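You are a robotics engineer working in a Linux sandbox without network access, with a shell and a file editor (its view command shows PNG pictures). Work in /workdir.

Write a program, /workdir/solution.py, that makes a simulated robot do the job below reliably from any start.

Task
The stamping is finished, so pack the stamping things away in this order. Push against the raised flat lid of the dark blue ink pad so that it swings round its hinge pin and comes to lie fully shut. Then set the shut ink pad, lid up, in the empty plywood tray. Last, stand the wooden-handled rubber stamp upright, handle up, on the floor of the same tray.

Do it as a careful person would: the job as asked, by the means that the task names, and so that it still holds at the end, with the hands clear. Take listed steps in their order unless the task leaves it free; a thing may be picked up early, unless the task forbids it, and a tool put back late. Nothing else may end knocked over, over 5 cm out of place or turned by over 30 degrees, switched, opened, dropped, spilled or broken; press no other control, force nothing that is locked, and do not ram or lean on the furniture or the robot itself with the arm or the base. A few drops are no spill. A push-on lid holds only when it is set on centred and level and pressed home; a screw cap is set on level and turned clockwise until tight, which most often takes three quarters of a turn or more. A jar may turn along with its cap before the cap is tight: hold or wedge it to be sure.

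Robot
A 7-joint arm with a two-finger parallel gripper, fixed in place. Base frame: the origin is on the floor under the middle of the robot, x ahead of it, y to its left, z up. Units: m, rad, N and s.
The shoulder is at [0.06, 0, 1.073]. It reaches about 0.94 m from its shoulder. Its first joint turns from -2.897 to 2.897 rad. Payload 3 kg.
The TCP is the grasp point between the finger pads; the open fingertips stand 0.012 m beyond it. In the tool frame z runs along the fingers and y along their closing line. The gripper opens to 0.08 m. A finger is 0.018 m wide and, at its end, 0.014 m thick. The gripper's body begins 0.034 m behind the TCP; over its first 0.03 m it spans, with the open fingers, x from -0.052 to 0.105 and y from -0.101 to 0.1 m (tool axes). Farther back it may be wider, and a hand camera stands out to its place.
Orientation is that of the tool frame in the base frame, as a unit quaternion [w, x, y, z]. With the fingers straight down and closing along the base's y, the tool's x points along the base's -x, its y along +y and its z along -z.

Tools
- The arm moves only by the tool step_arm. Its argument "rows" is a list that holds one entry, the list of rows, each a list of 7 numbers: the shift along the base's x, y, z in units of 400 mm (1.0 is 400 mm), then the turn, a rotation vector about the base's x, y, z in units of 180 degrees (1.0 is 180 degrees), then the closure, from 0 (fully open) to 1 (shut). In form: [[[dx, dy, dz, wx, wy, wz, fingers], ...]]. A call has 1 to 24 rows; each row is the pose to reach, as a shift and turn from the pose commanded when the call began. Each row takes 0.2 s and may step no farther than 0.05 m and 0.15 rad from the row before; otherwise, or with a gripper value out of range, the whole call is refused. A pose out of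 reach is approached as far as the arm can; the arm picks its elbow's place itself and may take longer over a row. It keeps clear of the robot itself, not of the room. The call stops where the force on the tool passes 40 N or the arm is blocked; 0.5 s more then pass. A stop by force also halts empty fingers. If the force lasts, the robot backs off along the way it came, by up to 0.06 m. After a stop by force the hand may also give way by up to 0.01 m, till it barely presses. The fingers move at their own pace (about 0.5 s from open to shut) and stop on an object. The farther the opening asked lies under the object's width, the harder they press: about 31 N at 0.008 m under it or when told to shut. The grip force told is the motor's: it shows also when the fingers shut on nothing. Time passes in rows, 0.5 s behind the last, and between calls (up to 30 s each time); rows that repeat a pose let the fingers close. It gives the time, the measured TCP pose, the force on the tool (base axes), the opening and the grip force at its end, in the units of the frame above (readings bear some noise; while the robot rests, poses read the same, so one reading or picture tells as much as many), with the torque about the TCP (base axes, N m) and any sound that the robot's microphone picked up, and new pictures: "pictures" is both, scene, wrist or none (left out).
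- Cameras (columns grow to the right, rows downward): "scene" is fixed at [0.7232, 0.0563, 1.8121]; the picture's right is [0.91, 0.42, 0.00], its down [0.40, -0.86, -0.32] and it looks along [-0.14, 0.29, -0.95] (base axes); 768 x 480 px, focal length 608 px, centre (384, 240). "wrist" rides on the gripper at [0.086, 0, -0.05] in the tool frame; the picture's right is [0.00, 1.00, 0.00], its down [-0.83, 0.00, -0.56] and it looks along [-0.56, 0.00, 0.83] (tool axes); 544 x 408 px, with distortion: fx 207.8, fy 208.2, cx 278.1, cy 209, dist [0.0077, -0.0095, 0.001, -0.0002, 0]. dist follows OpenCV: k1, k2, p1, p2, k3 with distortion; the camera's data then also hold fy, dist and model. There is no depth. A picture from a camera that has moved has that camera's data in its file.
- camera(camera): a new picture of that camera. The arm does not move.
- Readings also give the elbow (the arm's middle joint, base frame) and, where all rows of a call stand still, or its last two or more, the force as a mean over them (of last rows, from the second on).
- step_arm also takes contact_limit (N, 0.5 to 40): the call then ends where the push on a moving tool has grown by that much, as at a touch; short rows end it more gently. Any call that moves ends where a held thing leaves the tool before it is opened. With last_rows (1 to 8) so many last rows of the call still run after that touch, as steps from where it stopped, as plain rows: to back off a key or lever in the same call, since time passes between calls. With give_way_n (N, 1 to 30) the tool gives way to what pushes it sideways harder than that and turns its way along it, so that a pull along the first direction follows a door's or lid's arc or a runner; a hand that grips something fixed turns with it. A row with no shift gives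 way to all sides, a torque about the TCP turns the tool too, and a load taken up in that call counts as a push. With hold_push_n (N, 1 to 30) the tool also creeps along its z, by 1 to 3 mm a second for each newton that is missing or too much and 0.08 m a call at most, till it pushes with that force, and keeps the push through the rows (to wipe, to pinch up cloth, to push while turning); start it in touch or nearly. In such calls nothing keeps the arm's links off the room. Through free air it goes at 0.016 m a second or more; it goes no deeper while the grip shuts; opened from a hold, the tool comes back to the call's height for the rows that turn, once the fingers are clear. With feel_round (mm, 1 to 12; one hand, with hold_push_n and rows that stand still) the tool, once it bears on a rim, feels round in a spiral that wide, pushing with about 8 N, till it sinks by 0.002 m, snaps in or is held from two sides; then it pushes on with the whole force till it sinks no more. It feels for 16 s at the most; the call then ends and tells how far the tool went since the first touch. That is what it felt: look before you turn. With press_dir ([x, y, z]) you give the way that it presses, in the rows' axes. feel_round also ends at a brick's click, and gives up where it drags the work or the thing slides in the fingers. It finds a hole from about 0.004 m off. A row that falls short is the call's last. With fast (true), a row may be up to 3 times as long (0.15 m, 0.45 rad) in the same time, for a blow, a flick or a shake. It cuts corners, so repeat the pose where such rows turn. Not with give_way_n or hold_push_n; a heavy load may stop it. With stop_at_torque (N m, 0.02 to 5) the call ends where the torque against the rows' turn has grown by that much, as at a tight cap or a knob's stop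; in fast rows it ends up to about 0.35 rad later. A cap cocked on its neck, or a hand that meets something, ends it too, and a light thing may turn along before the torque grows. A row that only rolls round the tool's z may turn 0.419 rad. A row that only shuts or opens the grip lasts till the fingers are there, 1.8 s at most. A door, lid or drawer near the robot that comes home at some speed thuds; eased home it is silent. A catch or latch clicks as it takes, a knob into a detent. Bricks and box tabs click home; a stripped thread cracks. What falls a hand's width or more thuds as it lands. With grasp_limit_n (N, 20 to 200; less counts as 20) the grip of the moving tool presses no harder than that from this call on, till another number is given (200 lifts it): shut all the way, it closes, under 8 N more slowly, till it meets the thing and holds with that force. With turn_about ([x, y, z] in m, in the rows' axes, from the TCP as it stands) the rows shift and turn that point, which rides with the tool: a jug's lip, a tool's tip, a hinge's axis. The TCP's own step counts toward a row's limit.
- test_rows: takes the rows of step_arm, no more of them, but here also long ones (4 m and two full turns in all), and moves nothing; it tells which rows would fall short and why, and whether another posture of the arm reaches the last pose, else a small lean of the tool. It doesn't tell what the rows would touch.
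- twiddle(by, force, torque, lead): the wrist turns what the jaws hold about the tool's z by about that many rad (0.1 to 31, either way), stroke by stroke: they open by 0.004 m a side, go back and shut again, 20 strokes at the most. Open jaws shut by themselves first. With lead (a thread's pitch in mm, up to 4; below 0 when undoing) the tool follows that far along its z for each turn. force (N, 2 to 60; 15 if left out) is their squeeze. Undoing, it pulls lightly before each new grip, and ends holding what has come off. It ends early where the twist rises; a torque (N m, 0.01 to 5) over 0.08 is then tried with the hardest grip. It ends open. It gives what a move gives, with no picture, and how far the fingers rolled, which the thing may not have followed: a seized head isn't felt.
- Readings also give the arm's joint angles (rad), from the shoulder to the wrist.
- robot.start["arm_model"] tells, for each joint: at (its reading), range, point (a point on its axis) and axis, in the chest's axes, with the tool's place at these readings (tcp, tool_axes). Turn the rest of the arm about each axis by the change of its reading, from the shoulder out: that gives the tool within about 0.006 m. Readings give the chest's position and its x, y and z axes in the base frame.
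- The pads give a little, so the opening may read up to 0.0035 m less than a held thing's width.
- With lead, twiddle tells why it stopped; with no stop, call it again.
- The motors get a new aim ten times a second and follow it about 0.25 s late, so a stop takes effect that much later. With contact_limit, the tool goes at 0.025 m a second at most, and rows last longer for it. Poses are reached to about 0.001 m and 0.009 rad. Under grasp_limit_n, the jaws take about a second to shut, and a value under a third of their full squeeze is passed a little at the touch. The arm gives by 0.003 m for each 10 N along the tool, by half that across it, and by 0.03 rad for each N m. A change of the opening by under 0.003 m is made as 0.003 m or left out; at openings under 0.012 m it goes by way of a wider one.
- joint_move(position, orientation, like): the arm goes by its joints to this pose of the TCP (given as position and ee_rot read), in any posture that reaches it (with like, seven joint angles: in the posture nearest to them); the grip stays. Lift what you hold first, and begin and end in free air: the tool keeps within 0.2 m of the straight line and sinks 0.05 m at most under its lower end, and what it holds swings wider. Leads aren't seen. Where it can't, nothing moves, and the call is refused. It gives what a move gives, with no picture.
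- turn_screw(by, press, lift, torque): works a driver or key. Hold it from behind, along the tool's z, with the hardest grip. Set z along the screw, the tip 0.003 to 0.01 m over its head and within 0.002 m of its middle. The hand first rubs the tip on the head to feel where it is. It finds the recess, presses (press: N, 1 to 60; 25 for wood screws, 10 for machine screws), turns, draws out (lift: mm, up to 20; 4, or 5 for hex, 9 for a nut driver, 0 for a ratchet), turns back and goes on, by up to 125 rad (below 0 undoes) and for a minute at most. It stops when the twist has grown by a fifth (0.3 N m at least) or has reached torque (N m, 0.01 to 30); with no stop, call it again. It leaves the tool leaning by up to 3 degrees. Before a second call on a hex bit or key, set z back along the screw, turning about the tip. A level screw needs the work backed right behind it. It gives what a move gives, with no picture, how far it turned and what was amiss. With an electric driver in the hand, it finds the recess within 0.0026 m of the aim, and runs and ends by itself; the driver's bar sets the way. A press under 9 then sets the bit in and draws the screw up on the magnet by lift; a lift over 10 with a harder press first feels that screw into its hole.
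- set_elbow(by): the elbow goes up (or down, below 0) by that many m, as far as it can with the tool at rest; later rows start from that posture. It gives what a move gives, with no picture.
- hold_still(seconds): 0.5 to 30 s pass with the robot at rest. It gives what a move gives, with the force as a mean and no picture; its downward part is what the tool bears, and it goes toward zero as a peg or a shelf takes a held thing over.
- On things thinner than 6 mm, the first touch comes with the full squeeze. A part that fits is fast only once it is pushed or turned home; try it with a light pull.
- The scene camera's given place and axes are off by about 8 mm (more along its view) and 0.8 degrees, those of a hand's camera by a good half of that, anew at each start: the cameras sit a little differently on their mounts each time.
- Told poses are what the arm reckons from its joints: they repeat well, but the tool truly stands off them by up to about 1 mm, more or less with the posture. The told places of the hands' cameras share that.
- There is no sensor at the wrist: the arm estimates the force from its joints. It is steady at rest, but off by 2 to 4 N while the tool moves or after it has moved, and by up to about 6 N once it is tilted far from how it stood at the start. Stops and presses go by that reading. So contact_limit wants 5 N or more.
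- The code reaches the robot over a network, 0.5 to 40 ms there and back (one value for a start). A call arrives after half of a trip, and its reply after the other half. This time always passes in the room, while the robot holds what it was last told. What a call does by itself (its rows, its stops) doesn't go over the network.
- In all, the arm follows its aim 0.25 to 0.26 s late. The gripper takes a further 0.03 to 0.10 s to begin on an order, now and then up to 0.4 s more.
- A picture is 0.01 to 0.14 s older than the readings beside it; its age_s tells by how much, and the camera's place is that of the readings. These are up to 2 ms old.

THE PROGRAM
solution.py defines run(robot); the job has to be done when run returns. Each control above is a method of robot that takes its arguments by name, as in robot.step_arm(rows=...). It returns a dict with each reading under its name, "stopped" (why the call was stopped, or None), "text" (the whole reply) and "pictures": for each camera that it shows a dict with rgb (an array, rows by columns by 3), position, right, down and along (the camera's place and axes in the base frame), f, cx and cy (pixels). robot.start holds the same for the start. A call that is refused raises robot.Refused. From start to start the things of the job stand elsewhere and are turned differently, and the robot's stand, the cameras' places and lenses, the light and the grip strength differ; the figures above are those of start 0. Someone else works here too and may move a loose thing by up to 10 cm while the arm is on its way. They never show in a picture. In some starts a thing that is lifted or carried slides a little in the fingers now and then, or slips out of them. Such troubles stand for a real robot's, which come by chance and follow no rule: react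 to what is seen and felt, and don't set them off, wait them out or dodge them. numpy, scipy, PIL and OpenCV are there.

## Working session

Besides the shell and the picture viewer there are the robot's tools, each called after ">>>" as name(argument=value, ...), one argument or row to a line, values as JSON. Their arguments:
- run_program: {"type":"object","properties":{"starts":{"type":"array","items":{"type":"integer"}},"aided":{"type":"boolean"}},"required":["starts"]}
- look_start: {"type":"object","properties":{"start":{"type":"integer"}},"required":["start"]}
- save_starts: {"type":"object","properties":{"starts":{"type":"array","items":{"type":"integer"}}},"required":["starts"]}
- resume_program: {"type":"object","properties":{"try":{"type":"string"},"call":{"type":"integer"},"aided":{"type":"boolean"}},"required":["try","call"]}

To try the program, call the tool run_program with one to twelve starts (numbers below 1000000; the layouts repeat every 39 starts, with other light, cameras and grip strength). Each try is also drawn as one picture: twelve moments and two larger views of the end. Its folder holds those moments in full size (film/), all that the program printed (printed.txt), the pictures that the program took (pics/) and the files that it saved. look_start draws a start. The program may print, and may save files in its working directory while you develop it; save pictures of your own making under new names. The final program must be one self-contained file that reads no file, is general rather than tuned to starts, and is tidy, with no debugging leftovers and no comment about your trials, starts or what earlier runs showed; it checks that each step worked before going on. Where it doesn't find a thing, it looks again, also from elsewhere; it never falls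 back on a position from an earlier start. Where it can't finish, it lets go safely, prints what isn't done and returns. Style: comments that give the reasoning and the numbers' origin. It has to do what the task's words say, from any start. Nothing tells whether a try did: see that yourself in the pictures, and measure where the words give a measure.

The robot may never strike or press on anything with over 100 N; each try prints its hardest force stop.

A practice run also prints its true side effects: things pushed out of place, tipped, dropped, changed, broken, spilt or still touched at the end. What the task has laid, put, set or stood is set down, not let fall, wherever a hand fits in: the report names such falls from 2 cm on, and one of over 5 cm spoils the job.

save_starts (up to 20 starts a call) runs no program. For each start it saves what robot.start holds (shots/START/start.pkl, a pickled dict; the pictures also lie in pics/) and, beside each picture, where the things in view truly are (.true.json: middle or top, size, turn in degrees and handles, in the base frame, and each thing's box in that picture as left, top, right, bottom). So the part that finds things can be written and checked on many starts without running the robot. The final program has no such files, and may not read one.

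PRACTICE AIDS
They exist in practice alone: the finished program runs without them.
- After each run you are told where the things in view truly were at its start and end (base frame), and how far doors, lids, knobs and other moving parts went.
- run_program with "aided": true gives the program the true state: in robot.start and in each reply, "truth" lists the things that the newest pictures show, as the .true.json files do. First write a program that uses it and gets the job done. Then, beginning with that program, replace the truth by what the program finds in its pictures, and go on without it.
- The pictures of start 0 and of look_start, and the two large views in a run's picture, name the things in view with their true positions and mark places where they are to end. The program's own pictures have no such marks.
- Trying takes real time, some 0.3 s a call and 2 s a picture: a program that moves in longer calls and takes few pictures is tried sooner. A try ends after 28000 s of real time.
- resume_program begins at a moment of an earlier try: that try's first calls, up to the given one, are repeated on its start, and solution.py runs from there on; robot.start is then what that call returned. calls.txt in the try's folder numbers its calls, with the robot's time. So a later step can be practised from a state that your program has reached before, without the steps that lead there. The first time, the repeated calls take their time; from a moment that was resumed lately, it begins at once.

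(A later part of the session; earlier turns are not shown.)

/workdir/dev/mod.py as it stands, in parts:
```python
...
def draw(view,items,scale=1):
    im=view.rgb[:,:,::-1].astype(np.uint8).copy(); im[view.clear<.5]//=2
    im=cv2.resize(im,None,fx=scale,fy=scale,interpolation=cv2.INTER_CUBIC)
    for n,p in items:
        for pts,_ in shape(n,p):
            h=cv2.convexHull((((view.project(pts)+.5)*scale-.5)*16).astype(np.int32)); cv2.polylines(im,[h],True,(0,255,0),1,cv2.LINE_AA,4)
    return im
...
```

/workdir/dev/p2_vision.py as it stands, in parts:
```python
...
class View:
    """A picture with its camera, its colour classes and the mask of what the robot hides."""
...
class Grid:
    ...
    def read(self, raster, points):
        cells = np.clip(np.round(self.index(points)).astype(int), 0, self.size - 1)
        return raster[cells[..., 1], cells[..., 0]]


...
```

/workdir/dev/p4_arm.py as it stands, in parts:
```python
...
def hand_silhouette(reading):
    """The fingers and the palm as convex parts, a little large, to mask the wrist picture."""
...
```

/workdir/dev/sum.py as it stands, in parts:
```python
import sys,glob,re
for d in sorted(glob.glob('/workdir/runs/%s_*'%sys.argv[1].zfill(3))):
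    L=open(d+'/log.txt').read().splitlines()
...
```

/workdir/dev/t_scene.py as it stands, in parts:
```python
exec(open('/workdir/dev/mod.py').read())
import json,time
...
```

```bash
cd /workdir; grep -n "" runs/006_start0/log.txt | sed -n 1,400p | cut -c1-210 | awk 'NR<=12 || (NR>=95 && NR<=200)'
```

```text
1:  survey tray(0.440 0.543 0.760 y94 t0) E[8.3 22.6 0.0 y-0.7] stamp(0.754 0.307 0.760 y72 t0) E[3.9 16.5 0.0 y-0.9] pad(0.866 0.207 0.760 y-80 t0 l104.2) E[2.7 14.7 0.0 y-1.1 L105.0]
2:   #2 t5.4 step n18 p[0.8464 0.2016 0.8995] lean8 rho0.80 q-0.04,0.79 F[-0.6 -1.8 -1. ] w0.0800  
3:   #4 t8.8 step n14 p[0.8399 0.1997 0.9508] lean8 rho-0.80 q0.21,-0.73 F[-0.3 -1.1 -0.7] w0.0800  
4:   #6 t11.9 step n13 p[0.8465 0.2025 0.8996] lean8 rho-2.35 q0.41,-2.19 F[ 0.  -0.1 -2.8] w0.0800  
5:     fit pad n3 share 1.00 tint,vis 0.97 1.00 pad(0.863 0.192 0.760 y-79 t0 l105.0) E[-0.4 0.2 0.0 y-0.1 L105.0]
6:  mount [-0.0036  0.0021  0.0035 -0.0005  0.0054  0.0044] pad(0.863 0.192 0.760 y-79 t0 l105.0) E[-0.4 0.2 0.0 y-0.1 L105.0]
7:> look tray
8:   #8 t15.9 step n16 p[0.4399 0.5425 0.9301] lean0 rho-2.35 q0.71,-2.06 F[ 0.1  1.2 -0.4] w0.0800  
9:     fit tray n1 share 0.57 tint,vis 0.92 1.00 tray(0.430 0.534 0.760 y95 t0) E[-2.5 13.6 0.0 y-0.1]
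10:     fit tray n1 share 0.96 tint,vis 0.99 1.00 tray(0.431 0.521 0.760 y95 t0) E[-1.4 0.6 0.0 y-0.1]
11:  obs#9 tray(0.431 0.521 0.760 y95 t0) E[-1.4 0.6 0.0 y-0.1] unsure: stamp
12:> look stamp
95:   #58 t99.8 step n12 p[0.4346 0.4854 0.8998] lean0 rho-0.74 q0.43,-0.56 F[-0.2 -0.4 -0.5] w0.0800  
96:     fit tray n1 share 0.99 tint,vis 0.61 1.00 tray(0.431 0.521 0.760 y95 t0) E[-1.4 0.7 0.0 y0.1]
97:     fit pad n1 share 0.95 tint,vis 0.96 1.00 pad(0.435 0.487 0.765 y-85 t0 l-1.4) E[-1.5 3.1 0.0 y-0.4 L0.0]
98:  obs#59 pad(0.435 0.487 0.765 y-85 t0 l-1.4) E[-1.5 3.1 0.0 y-0.4 L0.0] unsure:
99:> shut_lid
100:   #60 t103.3 step n14 p[0.4123 0.4854 0.9004] lean0 rho-2.28 q0.72,-1.98 F[-0.8  0.  -0.8] w0.0800  
101:     fit tray n1 share 0.96 tint,vis 0.70 1.00 tray(0.431 0.521 0.760 y95 t0) E[-0.9 0.8 0.0 y-0.0]
102:     fit pad n1 share 0.99 tint,vis 0.96 1.00 pad(0.435 0.485 0.765 y-85 t0 l1.0) E[-1.1 1.2 0.0 y-0.5 L0.0]
103:  obs#61 pad(0.435 0.485 0.765 y-85 t0 l1.0) E[-1.1 1.2 0.0 y-0.5 L0.0] unsure:
104:   #62 t104.9 step n3 p[0.4122 0.4852 0.9002] lean0 rho-2.28 q0.72,-1.98 F[-1.1 -0.2 -0.9] w0.0000  
105:   #63 t109.5 step n11 p[0.4122 0.4854 0.8012] lean0 rho-2.28 q0.58,-1.88 F[-0.9  0.2  0. ] w0.0000 8 
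106:   #64 t110.7 step n2 p[0.411  0.4845 0.7946] lean0 rho-2.28 q0.57,-1.87 F[0.4 1.3 0.7] w0.0000 12 r 2: TOUCH; the commanded pose now lies on the row's line, as far along as the tool got
107:   #65 t111.8 step n4 p[0.4115 0.485  0.7946] lean0 rho-2.28 q0.57,-1.87 F[-0.2  0.   2.6] w0.0000 8 r 3: TOUCH; the commanded pose now lies on the row's line, as far along as the tool got
108:> look pad
109:   #66 t113.5 step n6 p[0.411  0.4842 0.8992] lean0 rho-2.28 q0.73,-1.98 F[-0.4 -0.4  0.1] w0.0000  
110:   #67 t114.5 step n2 p[0.4348 0.4853 0.9007] lean0 rho-2.28 q0.70,-1.97 F[ 0.4  0.7 -0.9] w0.0800  
111:     fit tray n1 share 0.97 tint,vis 0.69 1.00 tray(0.431 0.520 0.760 y95 t0) E[-1.2 0.5 0.0 y-0.0]
112:     fit pad n1 share 1.00 tint,vis 0.95 1.00 pad(0.436 0.486 0.765 y-85 t0 l0.6) E[-0.4 1.0 0.0 y-0.4 L-0.0]
113:  obs#68 pad(0.436 0.486 0.765 y-85 t0 l0.6) E[-0.4 1.0 0.0 y-0.4 L-0.0] unsure:
114:> pack_pad
115:> take pad
116:   #69 t117.7 step n13 p[0.4357 0.486  0.9001] lean0 rho-0.74 q0.44,-0.56 F[-0.1 -0.7 -1.2] w0.0800  
117:     fit tray n1 share 0.99 tint,vis 0.62 1.00 tray(0.430 0.521 0.760 y95 t0) E[-1.5 0.5 0.0 y0.1]
118:     fit pad n1 share 0.95 tint,vis 0.96 1.00 pad(0.435 0.488 0.765 y-85 t0 l-1.0) E[-0.8 3.0 0.0 y-0.3 L-0.0]
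119:  obs#70 pad(0.435 0.488 0.765 y-85 t0 l-1.0) E[-0.8 3.0 0.0 y-0.3 L-0.0] unsure:
120:   #71 t121.9 step n10 p[0.4359 0.4863 0.8131] lean0 rho-0.74 q0.37,-0.50 F[-0.2  1.1  0.8] w0.0800 8 
121:     fit tray n1 share 0.87 tint,vis 0.56 0.96 tray(0.430 0.521 0.760 y95 t0) E[-1.8 0.6 0.0 y0.1]
122:     fit pad n1 share 0.73 tint,vis 0.91 1.00 pad(0.436 0.491 0.765 y-85 t0 l1.8) E[0.0 6.0 0.0 y-0.5 L-0.0]
123:     fit pad n1 share 0.73 tint,vis 0.91 1.00 pad(0.436 0.491 0.765 y-85 t0 l1.9) E[0.0 6.0 0.0 y-0.5 L-0.0]
124:  obs#72 pad(0.436 0.491 0.765 y-85 t0 l1.9) E[0.0 6.0 0.0 y-0.5 L-0.0] unsure:
125:   #73 t123.3 step n3 p[0.4354 0.4908 0.8003] lean0 rho-0.73 q0.35,-0.48 F[-0.7  0.5 -0.4] w0.0800  
126:   #74 t125.2 step n7 p[0.4364 0.4911 0.7793] lean0 rho-0.73 q0.34,-0.48 F[-0.8 -1.3 -1.4] w0.0800 6 
127:   #75 t126.6 step n3 p[0.4364 0.4912 0.7793] lean0 rho-0.73 q0.34,-0.48 F[-0.7 -1.5 -1.4] w0.0746  
128:     fit pad n1 share 0.60 tint,vis 0.84 0.92 pad(0.437 0.492 0.765 y-86 t0 l1.5) E[-0.0 6.7 0.0 y0.3 L-0.0]
129:   #77 t127.8 step n3 p[0.436  0.4903 0.81  ] lean0 rho-0.73 q0.37,-0.49 F[-1.5  1.7 -1.8] w0.0746  
130:   #78 t129.2 step n4 p[0.4334 0.4848 0.81  ] lean0 rho-0.74 q0.37,-0.50 F[-0.7  0.1 -2.3] w0.0746  
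131:  slid#79 False pad(0.434 0.485 0.796 y-85 t0 l0.0) E[-1.0 6.3 -0.3 y-0.2 L0.0]
132:     fit tray n1 share 0.81 tint,vis 0.76 0.43 tray(0.432 0.521 0.760 y95 t0) E[-0.5 0.7 0.0 y0.1]
133:> lower
134:   #80 t130.1 step n2 p[0.4339 0.4839 0.8064] lean0 rho-0.75 q0.37,-0.51 F[-0.5  0.6 -2.4] w0.0746  
135:   #81 t132.4 step n10 p[0.4339 0.4849 0.7792] lean0 rho-0.75 q0.34,-0.49 F[0.2 0.2 0.5] w0.0746 6 r 9: TOUCH; the commanded pose now lies on the row's line, as far along as the tool got
136:  slid#82 False pad(0.434 0.485 0.765 y-85 t0 l0.0) E[-0.5 6.4 -0.1 y0.3 L0.0]
137:   #83 t133.6 step n3 p[0.4339 0.4849 0.7792] lean0 rho-0.74 q0.34,-0.48 F[ 0.1  0.4 -0.3] w0.0800  
138:> look tray
139:   #84 t135.3 step n6 p[0.4341 0.4849 0.9001] lean0 rho-0.74 q0.45,-0.56 F[-0.2  0.3 -1.6] w0.0800  
140:   #85 t136.4 step n3 p[0.4308 0.5201 0.9298] lean0 rho-0.75 q0.47,-0.57 F[-0.2 -0.1  0.7] w0.0800  
141:     fit tray n1 share 0.99 tint,vis 0.61 1.00 tray(0.430 0.520 0.760 y95 t0) E[-1.6 0.2 0.0 y0.1]
142:     fit pad n1 share 0.99 tint,vis 0.96 1.00 pad(0.434 0.479 0.765 y-85 t0 l1.9) E[-0.9 0.3 0.0 y0.3 L0.0]
143:  obs#86 tray(0.430 0.520 0.760 y95 t0) E[-1.6 0.2 0.0 y0.1] unsure: stamp pad
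144:> look stamp
145:   #87 t139.6 step n12 p[0.7498 0.29   0.8998] lean0 rho-0.75 q0.23,-0.65 F[ 0.4 -0.3 -0.2] w0.0800  
146:     fit stamp n1 share 0.99 tint,vis 0.79 1.00 stamp(0.750 0.290 0.760 y73 t0) E[-0.4 0.1 0.0 y0.1]
147:  obs#88 stamp(0.750 0.290 0.760 y73 t0) E[-0.4 0.1 0.0 y0.1] unsure: pad
148:> look pad
149:   #89 t142.6 step n12 p[0.4334 0.4861 0.9004] lean0 rho-0.74 q0.45,-0.56 F[-0.9 -0.5 -0.8] w0.0800  
150:     fit tray n1 share 0.99 tint,vis 0.60 1.00 tray(0.431 0.520 0.760 y95 t0) E[-1.2 0.5 0.0 y0.1]
151:     fit pad n1 share 0.98 tint,vis 0.96 1.00 pad(0.434 0.481 0.765 y-85 t0 l-0.8) E[-0.7 1.9 0.0 y0.4 L0.0]
152:  obs#90 pad(0.434 0.481 0.765 y-85 t0 l-0.8) E[-0.7 1.9 0.0 y0.4 L0.0] unsure:
153:> pack_stamp
154:> take stamp
155:   #91 t145.9 step n12 p[0.7506 0.2896 0.8998] lean0 rho-0.88 q0.26,-0.78 F[-0.4  0.  -0.8] w0.0800  
156:     fit stamp n1 share 1.00 tint,vis 0.80 1.00 stamp(0.750 0.290 0.760 y73 t0) E[-0.2 0.1 0.0 y0.1]
157:  obs#92 stamp(0.750 0.290 0.760 y73 t0) E[-0.2 0.1 0.0 y0.1] unsure:
158:   #93 t148.8 step n7 p[0.7499 0.2898 0.8487] lean0 rho-0.88 q0.24,-0.77 F[-0.7 -0.6 -0.2] w0.0800 8 
159:     fit stamp n1 share 1.00 tint,vis 0.84 1.00 stamp(0.750 0.290 0.760 y73 t0) E[-0.2 0.4 0.0 y0.2]
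160:  obs#94 stamp(0.750 0.290 0.760 y73 t0) E[-0.2 0.4 0.0 y0.2] unsure:
161:   #95 t150.2 step n3 p[0.7498 0.2899 0.8487] lean0 rho-0.88 q0.24,-0.77 F[-0.6 -1.  -0.1] w0.0450  
162:   #96 t151.3 step n3 p[0.7494 0.291  0.8359] lean0 rho-0.87 q0.24,-0.76 F[0.1 0.3 0.3] w0.0450  
163:   #97 t153.2 step n7 p[0.7498 0.2897 0.8147] lean0 rho-0.88 q0.23,-0.77 F[ 0.5 -0.7  0.2] w0.0450 6 
164:   #98 t154.5 step n3 p[0.7502 0.2897 0.8151] lean0 rho-0.88 q0.23,-0.77 F[ 0.7 -0.6  2.9] w0.0238  
165:     fit stamp n1 share 0.83 tint,vis 0.86 0.85 stamp(0.750 0.291 0.760 y73 t0) E[-0.5 1.6 0.0 y0.1]
166:   #100 t155.9 step n3 p[0.7496 0.2902 0.8498] lean0 rho-0.88 q0.24,-0.77 F[-1.4  0.9  0. ] w0.0238  
167:   #101 t160.4 step n20 p[0.4944 0.5433 0.8519] lean0 rho-2.00 q0.58,-1.71 F[ 0.3 -1.4 -1.3] w0.0238  
168:   #102 t162.2 step n6 p[0.4297 0.5779 0.8516] lean0 rho-2.23 q0.65,-1.90 F[ 0.  -0.5 -0.9] w0.0238  
169:     fit tray n1 share 0.74 tint,vis 0.65 0.89 tray(0.430 0.521 0.760 y95 t0) E[-1.7 1.4 0.0 y-0.1]
170:     fit tray n1 share 0.64 tint,vis 0.79 0.68 tray(0.382 0.562 0.760 y5 t0) E[-50.4 42.3 0.0 y90.0]
171:! pack_stamp: the tray is no longer where it was
172:> empty
173:> put
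174:   #104 t163.4 step n2 p[0.4298 0.5778 0.8516] lean0 rho-2.23 q0.65,-1.90 F[ 0.1 -0.5 -0.9] w0.0238  
175:   #105 t167.9 step n20 p[0.7132 0.3382 0.8505] lean0 rho-2.08 q0.46,-1.86 F[-0.4  1.1 -0.8] w0.0238  
176:   #106 t169.7 step n6 p[0.7504 0.2903 0.8514] lean0 rho-2.05 q0.43,-1.85 F[-0.5 -0.1 -0.7] w0.0238  
177:> lower
178:   #107 t170.6 step n2 p[0.7508 0.2916 0.8473] lean0 rho-2.05 q0.43,-1.86 F[ 0.3 -0.6  0.4] w0.0238  
179:   #108 t173.3 step n12 p[0.7508 0.2907 0.8152] lean0 rho-2.05 q0.41,-1.85 F[-1.6 -0.4  0.4] w0.0238 6 r 11: TOUCH; the commanded pose now lies on the row's line, as far along as the tool got
180:   #109 t174.7 step n3 p[0.7508 0.2907 0.8152] lean0 rho-2.05 q0.41,-1.85 F[-1.  -0.1 -0.7] w0.0598  
181:> look tray
182:   #110 t176.2 step n5 p[0.7509 0.2906 0.8997] lean0 rho-2.05 q0.45,-1.87 F[-0.2  0.1 -0.6] w0.0598  
183:   #111 t179.3 step n12 p[0.4295 0.5202 0.9301] lean0 rho-2.06 q0.70,-1.78 F[-0.2 -0.4 -1.1] w0.0798  
184:     fit tray n1 share 0.98 tint,vis 0.67 1.00 tray(0.431 0.520 0.760 y95 t0) E[-1.2 0.3 0.0 y-0.0]
185:     fit pad n1 share 0.99 tint,vis 0.95 1.00 pad(0.434 0.480 0.765 y-85 t0 l0.8) E[-0.8 0.5 0.0 y0.2 L0.0]
186:  obs#112 tray(0.431 0.520 0.760 y95 t0) E[-1.2 0.3 0.0 y-0.0] unsure: stamp pad
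187:> look stamp
188:   #113 t183.0 step n12 p[0.75   0.2915 0.8999] lean0 rho-2.05 q0.44,-1.87 F[ 0.2  0.5 -0.8] w0.0798  
189:     fit tray n1 share 0.98 tint,vis 0.61 1.00 tray(0.426 0.524 0.760 y95 t0) E[-6.4 3.7 0.0 y0.2]
190:     fit stamp n1 share 1.00 tint,vis 0.78 1.00 stamp(0.750 0.291 0.760 y140 t0) E[-1.3 1.0 0.0 y0.4]
191:     fit pad n1 share 0.74 tint,vis 0.68 1.00 pad(0.426 0.494 0.765 y-85 t0 l-1.4) E[-9.1 14.8 0.0 y-0.4 L0.0]
192:     fit pad n1 share 0.65 tint,vis 0.76 1.00 pad(0.418 0.493 0.765 y-85 t0 l-9.7) E[-17.2 14.2 0.0 y0.0 L0.0]
193:  obs#114 stamp(0.750 0.291 0.760 y140 t0) E[-1.3 1.0 0.0 y0.4] unsure: pad
194:> look pad
195:   #115 t186.4 step n12 p[0.4179 0.4933 0.9003] lean0 rho-2.05 q0.69,-1.76 F[-0.1 -0.8 -0.2] w0.0798  
196:     fit tray n1 share 0.99 tint,vis 0.67 1.00 tray(0.431 0.521 0.760 y95 t0) E[-0.9 0.6 0.0 y-0.0]
197:     fit pad n1 share 0.99 tint,vis 0.95 1.00 pad(0.434 0.480 0.765 y-85 t0 l0.6) E[-0.7 0.8 0.0 y0.2 L0.0]
198:  obs#116 pad(0.434 0.480 0.765 y-85 t0 l0.6) E[-0.7 0.8 0.0 y0.2 L0.0] unsure:
199:> pack_stamp
200:> take stamp
```

```bash
cd /workdir; grep -n "" runs/006_start0/log.txt | cut -c1-170 | awk '(NR>=52 && NR<=95) || (NR>=200 && NR<=215)'
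```

```text
52:   #33 t64.9 step n12 p[0.7902 0.1753 0.7894] lean1 rho-1.57 q0.29,-1.43 F[0.4 0.5 5.7] w0.0000  
53:> look pad
54:   #34 t66.7 step n6 p[0.7892 0.1748 0.8964] lean0 rho-1.57 q0.32,-1.44 F[-0.2  0.3 -1. ] w0.0000  
55:   #35 t67.6 step n2 p[0.8038 0.1783 0.8993] lean0 rho-1.57 q0.31,-1.45 F[-0.9  1.2 -0.6] w0.0800  
56:     fit stamp n1 share 0.78 tint,vis 0.52 1.00 stamp(0.749 0.291 0.760 y75 t0) E[-0.7 1.1 0.0 y1.7]
57:     fit stamp n1 share 0.78 tint,vis 0.52 1.00 stamp(0.749 0.291 0.760 y75 t0) E[-0.7 1.2 0.0 y1.9]
58:     fit pad n1 share 0.99 tint,vis 0.96 1.00 pad(0.803 0.178 0.760 y-79 t0 l0.2) E[-0.5 0.5 0.0 y-0.5 L-0.0]
59:  obs#36 pad(0.803 0.178 0.760 y-79 t0 l0.2) E[-0.5 0.5 0.0 y-0.5 L-0.0] unsure:
60:> pack_pad
61:> take pad
62:   #37 t69.0 step n2 p[0.8041 0.1776 0.9005] lean0 rho-1.52 q0.31,-1.40 F[-0.8  0.4  0.1] w0.0800  
63:     fit stamp n1 share 0.80 tint,vis 0.53 1.00 stamp(0.749 0.291 0.760 y74 t0) E[-1.0 1.4 0.0 y1.2]
64:     fit stamp n1 share 0.79 tint,vis 0.54 1.00 stamp(0.749 0.291 0.760 y74 t0) E[-1.0 1.4 0.0 y1.3]
65:     fit pad n1 share 1.00 tint,vis 0.97 1.00 pad(0.803 0.178 0.760 y-79 t0 l0.3) E[-0.7 0.6 0.0 y-0.5 L-0.0]
66:  obs#38 pad(0.803 0.178 0.760 y-79 t0 l0.3) E[-0.7 0.6 0.0 y-0.5 L-0.0] unsure:
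67:   #39 t73.8 step n11 p[0.8036 0.1775 0.8083] lean0 rho-1.52 q0.28,-1.40 F[-1.   0.1 -0.1] w0.0800 8 
68:     fit pad n1 share 0.93 tint,vis 0.95 1.00 pad(0.804 0.178 0.760 y-80 t0 l1.5) E[-0.2 0.8 0.0 y-0.5 L-0.0]
69:  obs#40 pad(0.804 0.178 0.760 y-80 t0 l1.5) E[-0.2 0.8 0.0 y-0.5 L-0.0] unsure:
70:   #41 t75.0 step n3 p[0.8033 0.1773 0.7957] lean0 rho-1.52 q0.27,-1.39 F[-0.7  0.7 -0.1] w0.0800  
71:   #42 t77.0 step n7 p[0.8042 0.1784 0.7736] lean0 rho-1.52 q0.27,-1.40 F[-1.   0.2  0.4] w0.0800 6 
72:   #43 t78.3 step n3 p[0.8041 0.1784 0.7735] lean0 rho-1.52 q0.27,-1.40 F[-1.   0.3  0.4] w0.0748  
73:     fit pad n1 share 0.60 tint,vis 0.86 0.91 pad(0.805 0.178 0.760 y-79 t0 l1.4) E[0.8 0.8 0.0 y-0.4 L-0.0]
74:   #45 t79.7 step n3 p[0.804  0.1782 0.8101] lean0 rho-1.52 q0.28,-1.40 F[-1.3 -0.4 -1.4] w0.0746  
75:   #46 t84.2 step n20 p[0.5342 0.4064 0.8093] lean0 rho-0.95 q0.33,-0.73 F[ 0.3  0.1 -1.4] w0.0746  
76:   #47 t86.6 step n9 p[0.4327 0.4848 0.8088] lean0 rho-0.74 q0.35,-0.51 F[-0.9 -0.5 -1.5] w0.0746  
77:  slid#48 False pad(0.433 0.484 0.795 y-85 t0 l0.0) E[0.4 1.1 0.3 y0.2 L0.0]
78:     fit tray n1 share 0.83 tint,vis 0.94 0.42 tray(0.432 0.521 0.760 y95 t0) E[-0.2 1.0 0.0 y-0.0]
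79:> lower
80:   #49 t87.5 step n2 p[0.434  0.4866 0.8056] lean0 rho-0.74 q0.35,-0.51 F[ 0.2 -0.7 -1.3] w0.0746  
81:   #50 t89.8 step n10 p[0.4349 0.4856 0.7786] lean0 rho-0.74 q0.33,-0.49 F[-0.3  1.3  1.6] w0.0748 6 r 9: TOUCH; the commanded pose now lies on the row's line, as far 
82:  slid#51 True pad(0.436 0.485 0.765 y-85 t0 l0.0) E[-0.4 0.9 0.1 y-0.3 L0.0]
83:   #52 t91.0 step n3 p[0.4349 0.4856 0.7785] lean0 rho-0.74 q0.33,-0.49 F[-0.6  1.7  0.8] w0.0800  
84:> look tray
85:   #53 t92.7 step n6 p[0.4346 0.4853 0.8995] lean0 rho-0.74 q0.43,-0.56 F[ 0.   0.4 -1.6] w0.0800  
86:   #54 t93.8 step n3 p[0.4309 0.5214 0.9306] lean0 rho-0.73 q0.45,-0.57 F[ 0.   0.3 -0.3] w0.0800  
87:     fit tray n1 share 0.99 tint,vis 0.62 1.00 tray(0.431 0.520 0.760 y95 t0) E[-1.5 0.3 0.0 y0.1]
88:     fit pad n1 share 0.99 tint,vis 0.96 1.00 pad(0.435 0.485 0.765 y-85 t0 l2.0) E[-1.1 0.7 0.0 y-0.2 L0.0]
89:  obs#55 tray(0.431 0.520 0.760 y95 t0) E[-1.5 0.3 0.0 y0.1] unsure: stamp pad
90:> look stamp
91:   #56 t96.8 step n12 p[0.7496 0.2891 0.9   ] lean0 rho-0.74 q0.22,-0.65 F[-1.8  0.6  0. ] w0.0800  
92:     fit stamp n1 share 0.99 tint,vis 0.79 1.00 stamp(0.750 0.290 0.760 y73 t0) E[-0.3 0.1 0.0 y0.2]
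93:  obs#57 stamp(0.750 0.290 0.760 y73 t0) E[-0.3 0.1 0.0 y0.2] unsure: pad
94:> look pad
95:   #58 t99.8 step n12 p[0.4346 0.4854 0.8998] lean0 rho-0.74 q0.43,-0.56 F[-0.2 -0.4 -0.5] w0.0800  
200:> take stamp
201:   #117 t189.8 step n12 p[0.7501 0.2903 0.8997] lean0 rho-2.05 q0.44,-1.87 F[ 0.   0.4 -1.4] w0.0798  
202:     fit tray n1 share 0.99 tint,vis 0.61 1.00 tray(0.425 0.524 0.760 y95 t0) E[-6.6 3.8 0.0 y0.3]
203:     fit stamp n1 share 1.00 tint,vis 0.80 1.00 stamp(0.750 0.291 0.760 y141 t0) E[-1.1 0.9 0.0 y0.6]
204:     fit pad n1 share 0.74 tint,vis 0.69 1.00 pad(0.426 0.494 0.765 y-85 t0 l-1.2) E[-9.5 14.9 0.0 y-0.1 L0.0]
205:     fit pad n1 share 0.65 tint,vis 0.78 1.00 pad(0.417 0.493 0.765 y-86 t0 l-9.9) E[-17.6 14.3 0.0 y-0.8 L0.0]
206:  obs#118 stamp(0.750 0.291 0.760 y141 t0) E[-1.1 0.9 0.0 y0.6] unsure: pad
207:! take: something is no longer where it was
208:! pack_stamp: something is no longer where it was
209:> empty
210:> look tray
211:   #119 t193.7 step n12 p[0.4314 0.5208 0.9303] lean0 rho-2.05 q0.69,-1.78 F[-0.6  1.1 -0.5] w0.0798  
212:     fit tray n1 share 0.98 tint,vis 0.67 1.00 tray(0.431 0.520 0.760 y95 t0) E[-1.3 0.3 0.0 y-0.0]
213:     fit pad n1 share 0.99 tint,vis 0.95 1.00 pad(0.434 0.480 0.765 y-85 t0 l0.6) E[-0.7 0.5 0.0 y0.2 L0.0]
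214:  obs#120 tray(0.431 0.520 0.760 y95 t0) E[-1.3 0.3 0.0 y-0.0] unsure: stamp pad
215:> look stamp
```

```bash
cd /workdir; cat > dev/show.py <<'EOF'
import sys,pickle
exec(open('/workdir/dev/mod.py').read())
def load(run):
    P=pickle.load(open(glob.glob('/workdir/runs/'+run+'/pics.pkl')[0],'rb'))
    L=open(glob.glob('/workdir/runs/'+run+'/log.txt')[0]).read()
    import re
    m=re.search(r'mount \[([^\]]*)\]',L); mount=np.array(m.group(1).split(),float) if m else np.zeros(6)
    return {p[0]:p for p in P},mount
def view_of(p,mount):
    return View(p[2],hand_silhouette(p[3]) if p[1]=='wrist' else [],mount if p[1]=='wrist' else None)
if __name__=='__main__':
    P,mount=load(sys.argv[1]); ims=[]
    for n in sys.argv[2:]:
        p=P[int(n)]; v=view_of(p,mount)
        tr={k:x for k,x in p[4].items()}
        im=draw(v,list(tr.items()),1.5); cv2.putText(im,n,(5,20),0,.7,(0,0,255),2); ims.append(cv2.resize(im,(816,612)))
    if len(ims)%2: ims.append(ims[-1]*0)
    cv2.imwrite('/workdir/z.png',np.vstack([np.hstack(ims[i:i+2]) for i in range(0,len(ims),2)]))
EOF
python3 dev/show.py 006_start0 72 76 103 114
```

```text
(no output)
```

View /workdir/z.png

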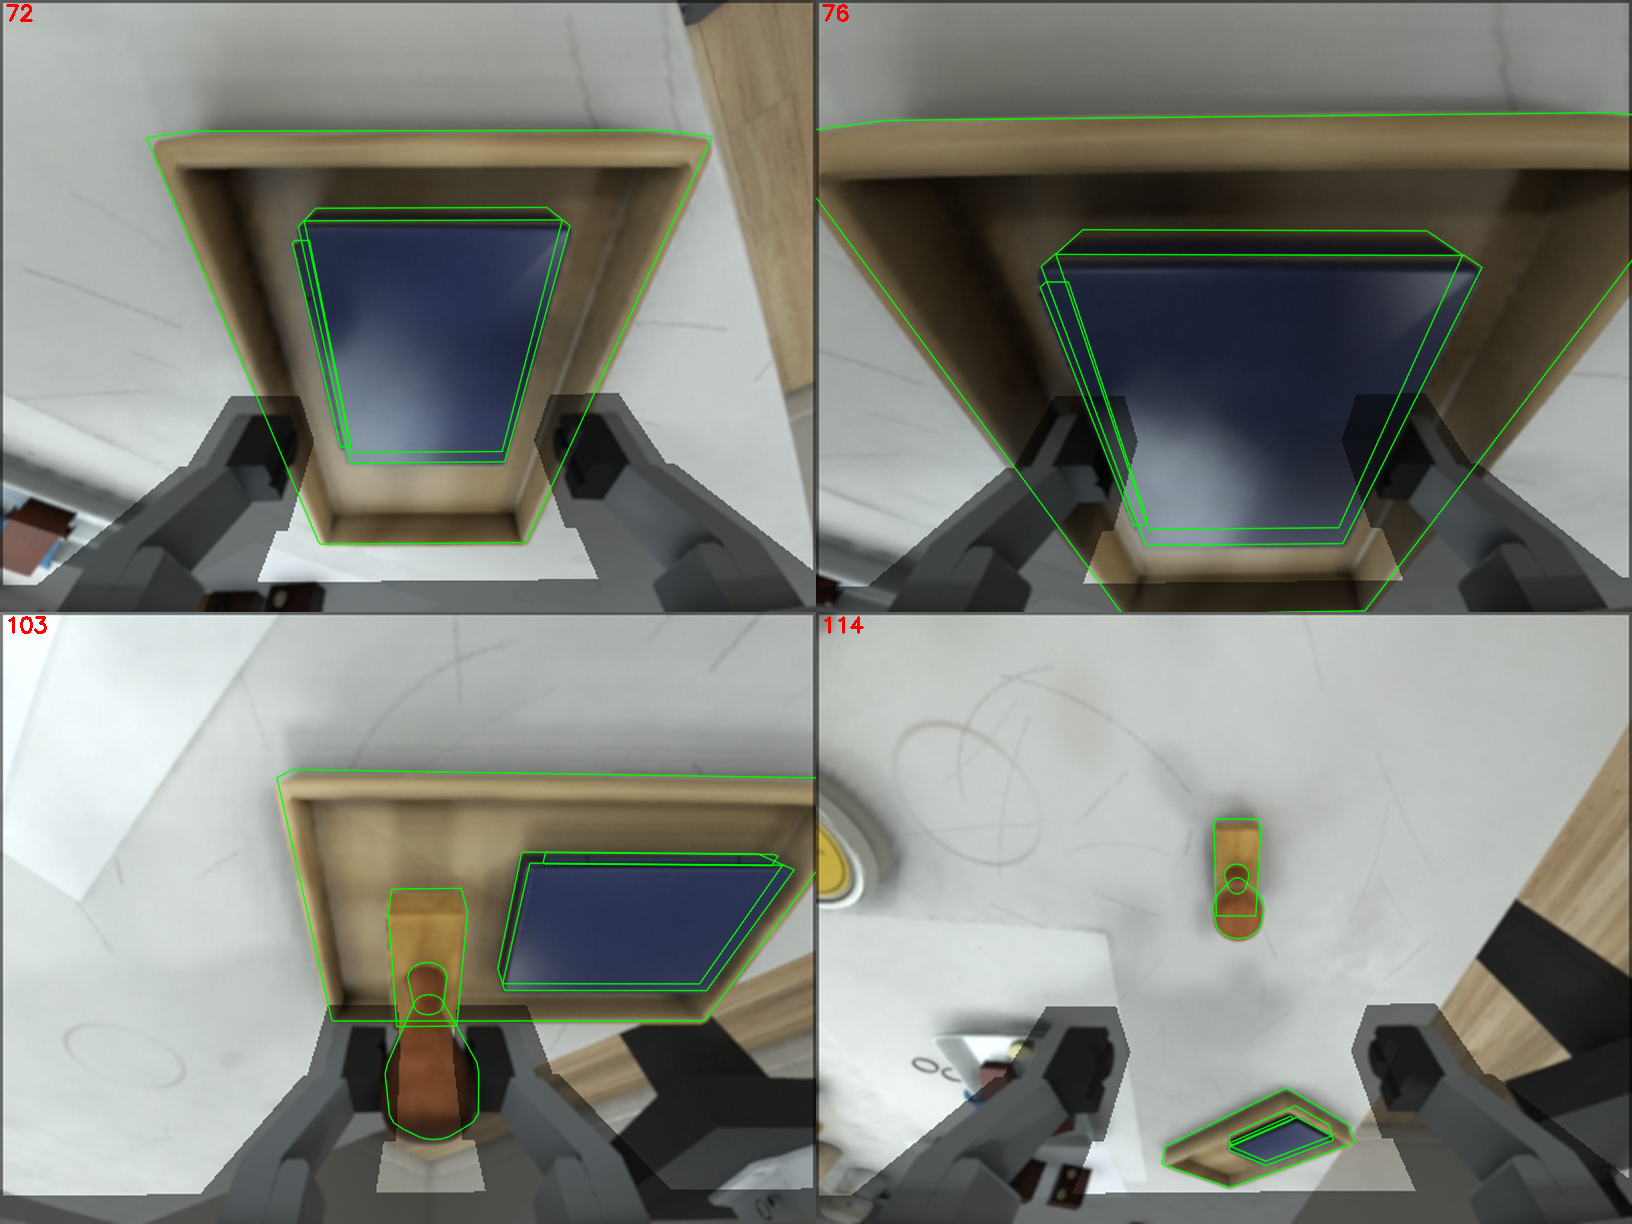

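```bash
cd /workdir; grep -n "" runs/006_start25/log.txt | grep -v "fit \(tray\|stamp\)" | cut -c1-160 | awk 'NR<=5 || (NR>=42 && NR<=112)'
```

```text
1:   #2 t5.5 step n20 p[ 0.5797 -0.0643  1.0005] lean0 rho0.80 q-0.60,0.79 F[-1.5  0.5  0.5] w0.0800  
2:   #3 t10.0 step n20 p[ 0.0321 -0.5198  1.022 ] lean0 rho0.23 q-1.33,0.31 F[-0.6  0.   0.2] w0.0800  
3:   #4 t12.5 step n9 p[-0.2563 -0.4131  1.0306] lean0 rho-0.00 q-1.42,0.24 F[-2.2 -0.8  0.1] w0.0800  
4:  survey tray(0.181 0.666 0.760 y91 t0) E[2.0 -18.1 0.0 y-2.2] stamp(0.333 0.738 0.760 y2 t0) E[-0.7 -25.4 0.0 y5.3] pad(0.474 0.695 0.760 y42 t0 l102.7) E[-6
5:   #7 t17.4 step n20 p[ 0.258  -0.5704  0.9905] lean1 rho0.24 q-1.95,0.64 F[-1.9 -0.1  0.7] w0.0800  
48:   #39 t71.4 step n4 p[0.4729 0.7087 0.8998] lean9 rho-1.57 q-0.44,-1.73 F[-1.  -0.3 -0.5] w0.0795  
50:     fit pad n1 share 1.00 tint,vis 0.96 1.00 pad(0.480 0.721 0.760 y44 t0 l0.5) E[-1.8 0.3 0.0 y-0.3 L-0.0]
51:  obs#40 pad(0.480 0.721 0.760 y44 t0 l0.5) E[-1.8 0.3 0.0 y-0.3 L-0.0] unsure:
52:   #41 t73.0 step n3 p[0.4729 0.7087 0.8999] lean9 rho-1.57 q-0.44,-1.73 F[-1.  -0.2 -0.5] w0.0000  
53:   #42 t77.8 step n12 p[0.4728 0.7094 0.7983] lean9 rho-1.57 q-0.38,-1.72 F[-2.2 -0.6  0.7] w0.0000 8 
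54:   #43 t79.3 step n6 p[0.4733 0.7092 0.7905] lean9 rho-1.57 q-0.37,-1.71 F[-1.6 -1.5  3.1] w0.0000 6 r 5: TOUCH; the commanded pose now lies on the row's lin
55:   #44 t82.4 step n13 p[0.4381 0.6503 0.7885] lean0 rho-1.57 q-0.38,-1.75 F[0.3 1.1 6.3] w0.0000  
56:> look pad
57:   #45 t84.2 step n6 p[0.4384 0.6495 0.8964] lean0 rho-1.57 q-0.42,-1.74 F[-0.1 -1.2 -0.2] w0.0000  
58:   #46 t85.1 step n2 p[0.4452 0.6626 0.8997] lean0 rho-1.57 q-0.41,-1.72 F[-0.7 -0.9 -0.6] w0.0798  
60:     fit pad n1 share 1.00 tint,vis 0.95 1.00 pad(0.445 0.662 0.760 y44 t0 l0.5) E[-1.5 1.3 0.0 y0.0 L-0.0]
61:  obs#47 pad(0.445 0.662 0.760 y44 t0 l0.5) E[-1.5 1.3 0.0 y0.0 L-0.0] unsure:
62:> pack_pad
63:> take pad
64:   #48 t88.9 step n16 p[0.4458 0.6629 0.9008] lean0 rho0.28 q-0.67,0.03 F[-1.9 -1.6 -0.2] w0.0798  
66:     fit pad n1 share 0.99 tint,vis 0.96 1.00 pad(0.446 0.662 0.760 y44 t0 l-0.3) E[-1.5 1.5 0.0 y0.2 L-0.0]
67:  obs#49 pad(0.446 0.662 0.760 y44 t0 l-0.3) E[-1.5 1.5 0.0 y0.2 L-0.0] unsure:
68:   #50 t93.5 step n11 p[0.4459 0.6617 0.8084] lean0 rho0.28 q-0.63,0.01 F[-1.   0.5 -0.2] w0.0798 8 
69:     fit pad n1 share 0.99 tint,vis 0.96 1.00 pad(0.445 0.662 0.760 y44 t0 l0.3) E[-1.9 1.4 0.0 y-0.0 L-0.0]
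70:  obs#51 pad(0.445 0.662 0.760 y44 t0 l0.3) E[-1.9 1.4 0.0 y-0.0 L-0.0] unsure:
71:   #52 t94.7 step n3 p[0.4453 0.6628 0.7956] lean0 rho0.28 q-0.62,0.01 F[-1.7 -0.5  0.2] w0.0798  
72:   #53 t96.0 step n7 p[0.4452 0.6629 0.7886] lean0 rho0.28 q-0.61,0.02 F[-1.2 -0.4  1.3] w0.0798 6 r 4: TOUCH; the commanded pose now lies on the row's line,
73:   #54 t97.2 step n3 p[0.4449 0.6618 0.8082] lean0 rho0.28 q-0.62,0.02 F[-1.3  0.   0.3] w0.0798  
74:! take: the fingers met something on their way round the pad
75:! pack_pad: the fingers met something on their way round the pad
76:> empty
77:> look tray
78:   #55 t98.7 step n5 p[0.4442 0.6621 0.8999] lean0 rho0.28 q-0.64,0.04 F[-0.5  0.5  1.2] w0.0798  
79:   #56 t101.0 step n9 p[0.1788 0.6854 0.9303] lean0 rho0.28 q-0.66,0.01 F[-0.5 -0.8 -0.3] w0.0798  
81:     fit pad n1 share 1.00 tint,vis 0.91 1.00 pad(0.446 0.660 0.760 y44 t0 l-0.0) E[-1.2 -1.1 0.0 y-0.0 L-0.0]
82:  obs#57 tray(0.177 0.684 0.760 y92 t0) E[-1.6 0.2 0.0 y-0.6] unsure: stamp pad
83:> look stamp
84:   #58 t103.5 step n6 p[0.3302 0.7536 0.8999] lean4 rho0.27 q-0.60,0.08 F[-1.8 -1.1 -0.3] w0.0798  
86:     fit pad n1 share 0.99 tint,vis 0.90 1.00 pad(0.445 0.661 0.760 y44 t0 l0.2) E[-2.3 0.4 0.0 y0.0 L-0.0]
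87:  obs#59 stamp(0.333 0.764 0.760 y-3 t0) E[-1.4 0.9 0.0 y0.3] unsure: pad
88:> look pad
89:   #60 t105.1 step n5 p[0.4444 0.6638 0.9002] lean0 rho0.28 q-0.66,0.04 F[-0.4  0.4  0.7] w0.0798  
91:     fit pad n1 share 0.99 tint,vis 0.97 1.00 pad(0.445 0.662 0.760 y44 t0 l-0.2) E[-1.8 1.5 0.0 y-0.1 L-0.0]
92:  obs#61 pad(0.445 0.662 0.760 y44 t0 l-0.2) E[-1.8 1.5 0.0 y-0.1 L-0.0] unsure:
93:> pack_pad
94:> take pad
95:   #62 t106.9 step n2 p[0.4458 0.6617 0.9003] lean0 rho0.27 q-0.66,0.03 F[-1.   0.5 -0.1] w0.0798  
97:     fit pad n1 share 1.00 tint,vis 0.97 1.00 pad(0.445 0.663 0.760 y44 t0 l-0.3) E[-2.1 1.8 0.0 y-0.2 L-0.0]
98:  obs#63 pad(0.445 0.663 0.760 y44 t0 l-0.3) E[-2.1 1.8 0.0 y-0.2 L-0.0] unsure:
99:   #64 t111.4 step n11 p[0.4458 0.6623 0.8079] lean0 rho0.28 q-0.59,0.03 F[-1.3  0.   1.4] w0.0798 8 
100:     fit pad n1 share 0.98 tint,vis 0.96 1.00 pad(0.445 0.663 0.760 y44 t0 l0.9) E[-2.1 1.5 0.0 y-0.1 L-0.0]
101:  obs#65 pad(0.445 0.663 0.760 y44 t0 l0.9) E[-2.1 1.5 0.0 y-0.1 L-0.0] unsure:
102:   #66 t112.6 step n3 p[0.4445 0.6628 0.7952] lean0 rho0.28 q-0.58,0.03 F[-0.7 -0.4  0.1] w0.0798  
103:   #67 t114.1 step n7 p[0.4451 0.6629 0.7886] lean0 rho0.28 q-0.60,0.02 F[-1.9 -0.5  0.5] w0.0798 6 r 5: TOUCH; the commanded pose now lies on the row's lin
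104:   #68 t115.2 step n3 p[0.4446 0.6616 0.8084] lean1 rho0.28 q-0.61,0.03 F[-1.  -0.7 -0.3] w0.0798  
105:! take: the fingers met something on their way round the pad
106:! pack_pad: the fingers met something on their way round the pad
107:> empty
108:> look tray
109:   #69 t116.7 step n5 p[0.4445 0.6618 0.9001] lean0 rho0.28 q-0.63,0.05 F[-0.7 -0.3 -0.1] w0.0798  
110:   #70 t119.0 step n9 p[0.1776 0.6845 0.9297] lean1 rho0.28 q-0.65,0.01 F[-0.8 -0.9 -0.4] w0.0798  
112:     fit pad n1 share 1.00 tint,vis 0.91 1.00 pad(0.446 0.660 0.760 y44 t0 l-0.1) E[-1.0 -1.8 0.0 y-0.0 L-0.0]
113:  obs#71 tray(0.177 0.684 0.760 y92 t0) E[-1.8 0.0 0.0 y-0.6] unsure: stamp pad
114:> look stamp
115:   #72 t121.0 step n6 p[0.329  0.7548 0.9001] lean4 rho0.27 q-0.56,0.09 F[-1.3  0.1 -0.4] w0.0798  
117:     fit pad n1 share 0.99 tint,vis 0.90 1.00 pad(0.445 0.662 0.760 y44 t0 l0.1) E[-1.9 -0.2 0.0 y-0.0 L-0.0]
118:  obs#73 stamp(0.333 0.764 0.760 y-3 t0) E[-1.3 1.0 0.0 y0.4] unsure: pad
119:> look pad
120:   #74 t122.8 step n5 p[0.4451 0.6625 0.8999] lean0 rho0.28 q-0.63,0.04 F[-1.1  0.7  0.5] w0.0798  
122:     fit pad n1 share 0.98 tint,vis 0.96 1.00 pad(0.446 0.663 0.760 y44 t0 l-0.4) E[-1.3 1.0 0.0 y0.1 L-0.0]
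123:  obs#75 pad(0.446 0.663 0.760 y44 t0 l-0.4) E[-1.3 1.0 0.0 y0.1 L-0.0] unsure:
124:> pack_pad
125:> take pad
126:   #76 t123.8 step n2 p[0.4459 0.6629 0.9   ] lean0 rho0.27 q-0.63,0.04 F[-1.1  0.7  0.4] w0.0798  
128:     fit pad n1 share 1.00 tint,vis 0.96 1.00 pad(0.446 0.663 0.760 y44 t0 l-0.3) E[-1.5 0.8 0.0 y-0.1 L-0.0]
129:  obs#77 pad(0.446 0.663 0.760 y44 t0 l-0.3) E[-1.5 0.8 0.0 y-0.1 L-0.0] unsure:
```

```bash
cd /workdir; grep -n "" runs/006_start35/log.txt | grep -v "fit \(tray\|stamp\)" | cut -c1-160 | tail -32; grep -n -B3 "^! pack_pad: the tray\|^! point_at\|^! shut_lid" runs/006_start35/log.txt | cut -c1-150 | head -40
```

```text
904:   #569 t856.7 step n3 p[0.4341 0.4414 0.8998] lean0 rho-0.63 q0.54,-0.43 F[ 1.3 -0.2 -1.4] w0.0000  
905:   #570 t861.5 step n12 p[0.4337 0.4412 0.7972] lean0 rho-0.63 q0.41,-0.33 F[ 0.6 -1.6 -1.4] w0.0000 8 
906:   #571 t862.6 step n2 p[0.4345 0.4412 0.79  ] lean0 rho-0.63 q0.41,-0.32 F[-0.2 -1.7 -0.3] w0.0000 12 
907:   #572 t863.5 step n5 p[0.4346 0.4413 0.7895] lean0 rho-0.63 q0.41,-0.32 F[-0.8 -1.4  0.7] w0.0000 8 r 2: TOUCH; the commanded pose now lies on the row's l
908:> look pad
909:   #573 t865.3 step n6 p[0.434  0.4407 0.8992] lean0 rho-0.63 q0.54,-0.43 F[ 0.3  0.5 -2.2] w0.0000  
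910:   #574 t866.2 step n2 p[0.4324 0.4169 0.9003] lean0 rho-0.64 q0.55,-0.46 F[ 1.9  1.5 -0.3] w0.0799  
911:     fit pad n1 share 0.98 tint,vis 0.94 1.00 pad(0.432 0.416 0.757 y176 t8 l6.6) E[1.9 -4.7 -3.0 y180.0 L-0.0]
912:  obs#575 pad(0.432 0.416 0.757 y176 t8 l6.6) E[1.9 -4.7 -3.0 y180.0 L-0.0] unsure:
913:> shut_lid
914:   #576 t867.3 step n2 p[0.4336 0.4418 0.8998] lean0 rho-0.63 q0.54,-0.43 F[ 3.  -0.8  0. ] w0.0799  
915:     fit pad n1 share 0.98 tint,vis 0.96 1.00 pad(0.432 0.417 0.757 y176 t8 l5.9) E[1.9 -3.9 -3.0 y179.8 L-0.0]
916:  obs#577 pad(0.432 0.417 0.757 y176 t8 l5.9) E[1.9 -3.9 -3.0 y179.8 L-0.0] unsure:
917:   #578 t868.9 step n3 p[0.434  0.4415 0.8998] lean0 rho-0.63 q0.54,-0.43 F[ 2.8 -0.7  0.1] w0.0000  
918:   #579 t873.7 step n12 p[0.4334 0.4414 0.7978] lean0 rho-0.63 q0.41,-0.33 F[ 1.6  2.3 -2. ] w0.0000 8 
919:   #580 t874.9 step n3 p[0.4341 0.4412 0.7896] lean0 rho-0.63 q0.41,-0.33 F[ 0.9  0.5 -1.8] w0.0000 12 
920:   #581 t875.9 step n5 p[0.4341 0.441  0.7894] lean0 rho-0.63 q0.41,-0.33 F[-0.3 -1.1 -0.4] w0.0000 8 r 3: TOUCH; the commanded pose now lies on the row's l
921:> look pad
922:   #582 t877.7 step n6 p[0.434  0.441  0.8998] lean0 rho-0.63 q0.54,-0.44 F[ 0.2 -0.8 -2.3] w0.0000  
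923:   #583 t878.6 step n2 p[0.4322 0.4165 0.8999] lean0 rho-0.63 q0.55,-0.45 F[ 1.3  1.3 -3.1] w0.0799  
924:     fit pad n1 share 0.98 tint,vis 0.94 1.00 pad(0.433 0.417 0.757 y176 t8 l6.7) E[2.5 -4.0 -3.0 y180.0 L-0.0]
925:  obs#584 pad(0.433 0.417 0.757 y176 t8 l6.7) E[2.5 -4.0 -3.0 y180.0 L-0.0] unsure:
926:> shut_lid
927:   #585 t879.7 step n2 p[0.4345 0.4422 0.8993] lean0 rho-0.63 q0.54,-0.43 F[ 1.6 -0.5 -1.3] w0.0799  
928:     fit pad n1 share 0.98 tint,vis 0.96 1.00 pad(0.432 0.418 0.757 y176 t8 l5.6) E[2.3 -3.1 -3.0 y-179.9 L-0.0]
929:  obs#586 pad(0.432 0.418 0.757 y176 t8 l5.6) E[2.3 -3.1 -3.0 y-179.9 L-0.0] unsure:
930:   #587 t881.3 step n3 p[0.4351 0.4427 0.8994] lean0 rho-0.63 q0.54,-0.43 F[ 1.7 -0.9 -1.9] w0.0000  
931:   #588 t886.1 step n12 p[0.4339 0.4422 0.7973] lean0 rho-0.63 q0.41,-0.33 F[ 0.5 -0.4 -0.5] w0.0000 8 
932:   #589 t887.1 step n2 p[0.4344 0.4421 0.79  ] lean0 rho-0.63 q0.41,-0.33 F[ 1.2 -0.7 -1.1] w0.0000 12 
933:   #590 t888.3 step n5 p[0.4346 0.4422 0.7892] lean0 rho-0.63 q0.40,-0.32 F[ 1.1  0.3 -0.2] w0.0000 8 r 3: TOUCH; the commanded pose now lies on the row's l
934:   #591 t890.8 step n10 p[0.4343 0.4416 1.0005] lean0 rho-0.64 q0.60,-0.54 F[ 2.8  0.6 -2.3] w0.0000  
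935:END calls 591 real 1786
40-   #25 t43.2 step n4 p[0.8668 0.1537 0.8997] lean9 rho-2.97 q0.48,-2.80 F[ 0.5  0.2 -2.1] w0.0799  
41-     fit pad n1 share 0.45 tint,vis 0.72 1.00 pad(0.794 0.195 0.760 y-119 t0 l104.3) E[3.2 0.2 0.0 y-0.3 L105.1]
42-  obs#26 pad(0.794 0.195 0.760 y-119 t0 l104.6) E[2.9 -0.2 0.0 y-0.4 L105.1] unsure: pad
43:! shut_lid: something is no longer where it was
--
60-   #34 t57.8 step n4 p[0.8663 0.1534 0.9001] lean9 rho-2.97 q0.48,-2.81 F[-0.6  0.3 -2. ] w0.0799  
61-     fit pad n1 share 0.45 tint,vis 0.72 1.00 pad(0.794 0.195 0.760 y-119 t0 l104.2) E[3.3 -0.0 0.0 y-0.2 L105.1]
62-  obs#35 pad(0.794 0.195 0.760 y-119 t0 l104.6) E[2.6 -0.1 0.0 y-0.4 L105.1] unsure: pad
63:! shut_lid: something is no longer where it was
--
161-   #95 t162.3 step n13 p[0.3551 0.5926 0.8087] lean0 rho1.18 q0.24,1.32 F[ 0.9  0.4 -2.6] w0.0747  
162-  slid#96 False pad(0.355 0.590 0.796 y176 t0 l0.0) E[1.6 -3.5 0.7 y179.5 L0.5]
163-     fit tray n1 share 0.61 tint,vis 0.99 0.63 tray(0.335 0.590 0.760 y-5 t0) E[18.0 -0.9 0.0 y-0.8]
164:! pack_pad: the tray is no longer where it was
--
226-  slid#134 False pad(0.355 0.588 0.795 y175 t0 l0.0) E[1.2 -3.0 -0.5 y179.4 L0.0]
227-     fit tray n1 share 0.60 tint,vis 0.99 0.56 tray(0.331 0.591 0.760 y-5 t0) E[14.3 -0.3 0.0 y-0.7]
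228-     fit tray n1 share 0.42 tint,vis 0.98 0.66 tray(0.360 0.588 0.760 y175 t0) E[43.5 -2.8 0.0 y-0.8]
229:! pack_pad: the tray is no longer where it was
--
292-   #171 t284.4 step n13 p[0.3544 0.5907 0.8093] lean0 rho1.19 q0.30,1.38 F[ 0.1  0.  -2.6] w0.0745  
293-  slid#172 False pad(0.354 0.588 0.796 y175 t0 l0.0) E[1.7 -2.6 1.7 y179.5 L3.0 T3]
294-     fit tray n1 share 0.51 tint,vis 0.98 0.42 tray(0.319 0.592 0.760 y-4 t0) E[2.4 0.7 0.0 y-0.5]
295:! pack_pad: the tray is no longer where it was
--
383-   #224 t366.4 step n14 p[0.3548 0.5913 0.8096] lean0 rho1.19 q0.36,1.42 F[-0.2 -0.4 -2.9] w0.0747  
384-  slid#225 False pad(0.354 0.589 0.796 y175 t0 l0.0) E[1.3 -3.3 -0.4 y-180.0 L0.3]
385-     fit tray n1 share 0.56 tint,vis 0.99 0.53 tray(0.327 0.591 0.760 y-5 t0) E[10.4 0.0 0.0 y-0.6]
386:! pack_pad: the tray is no longer where it was
```

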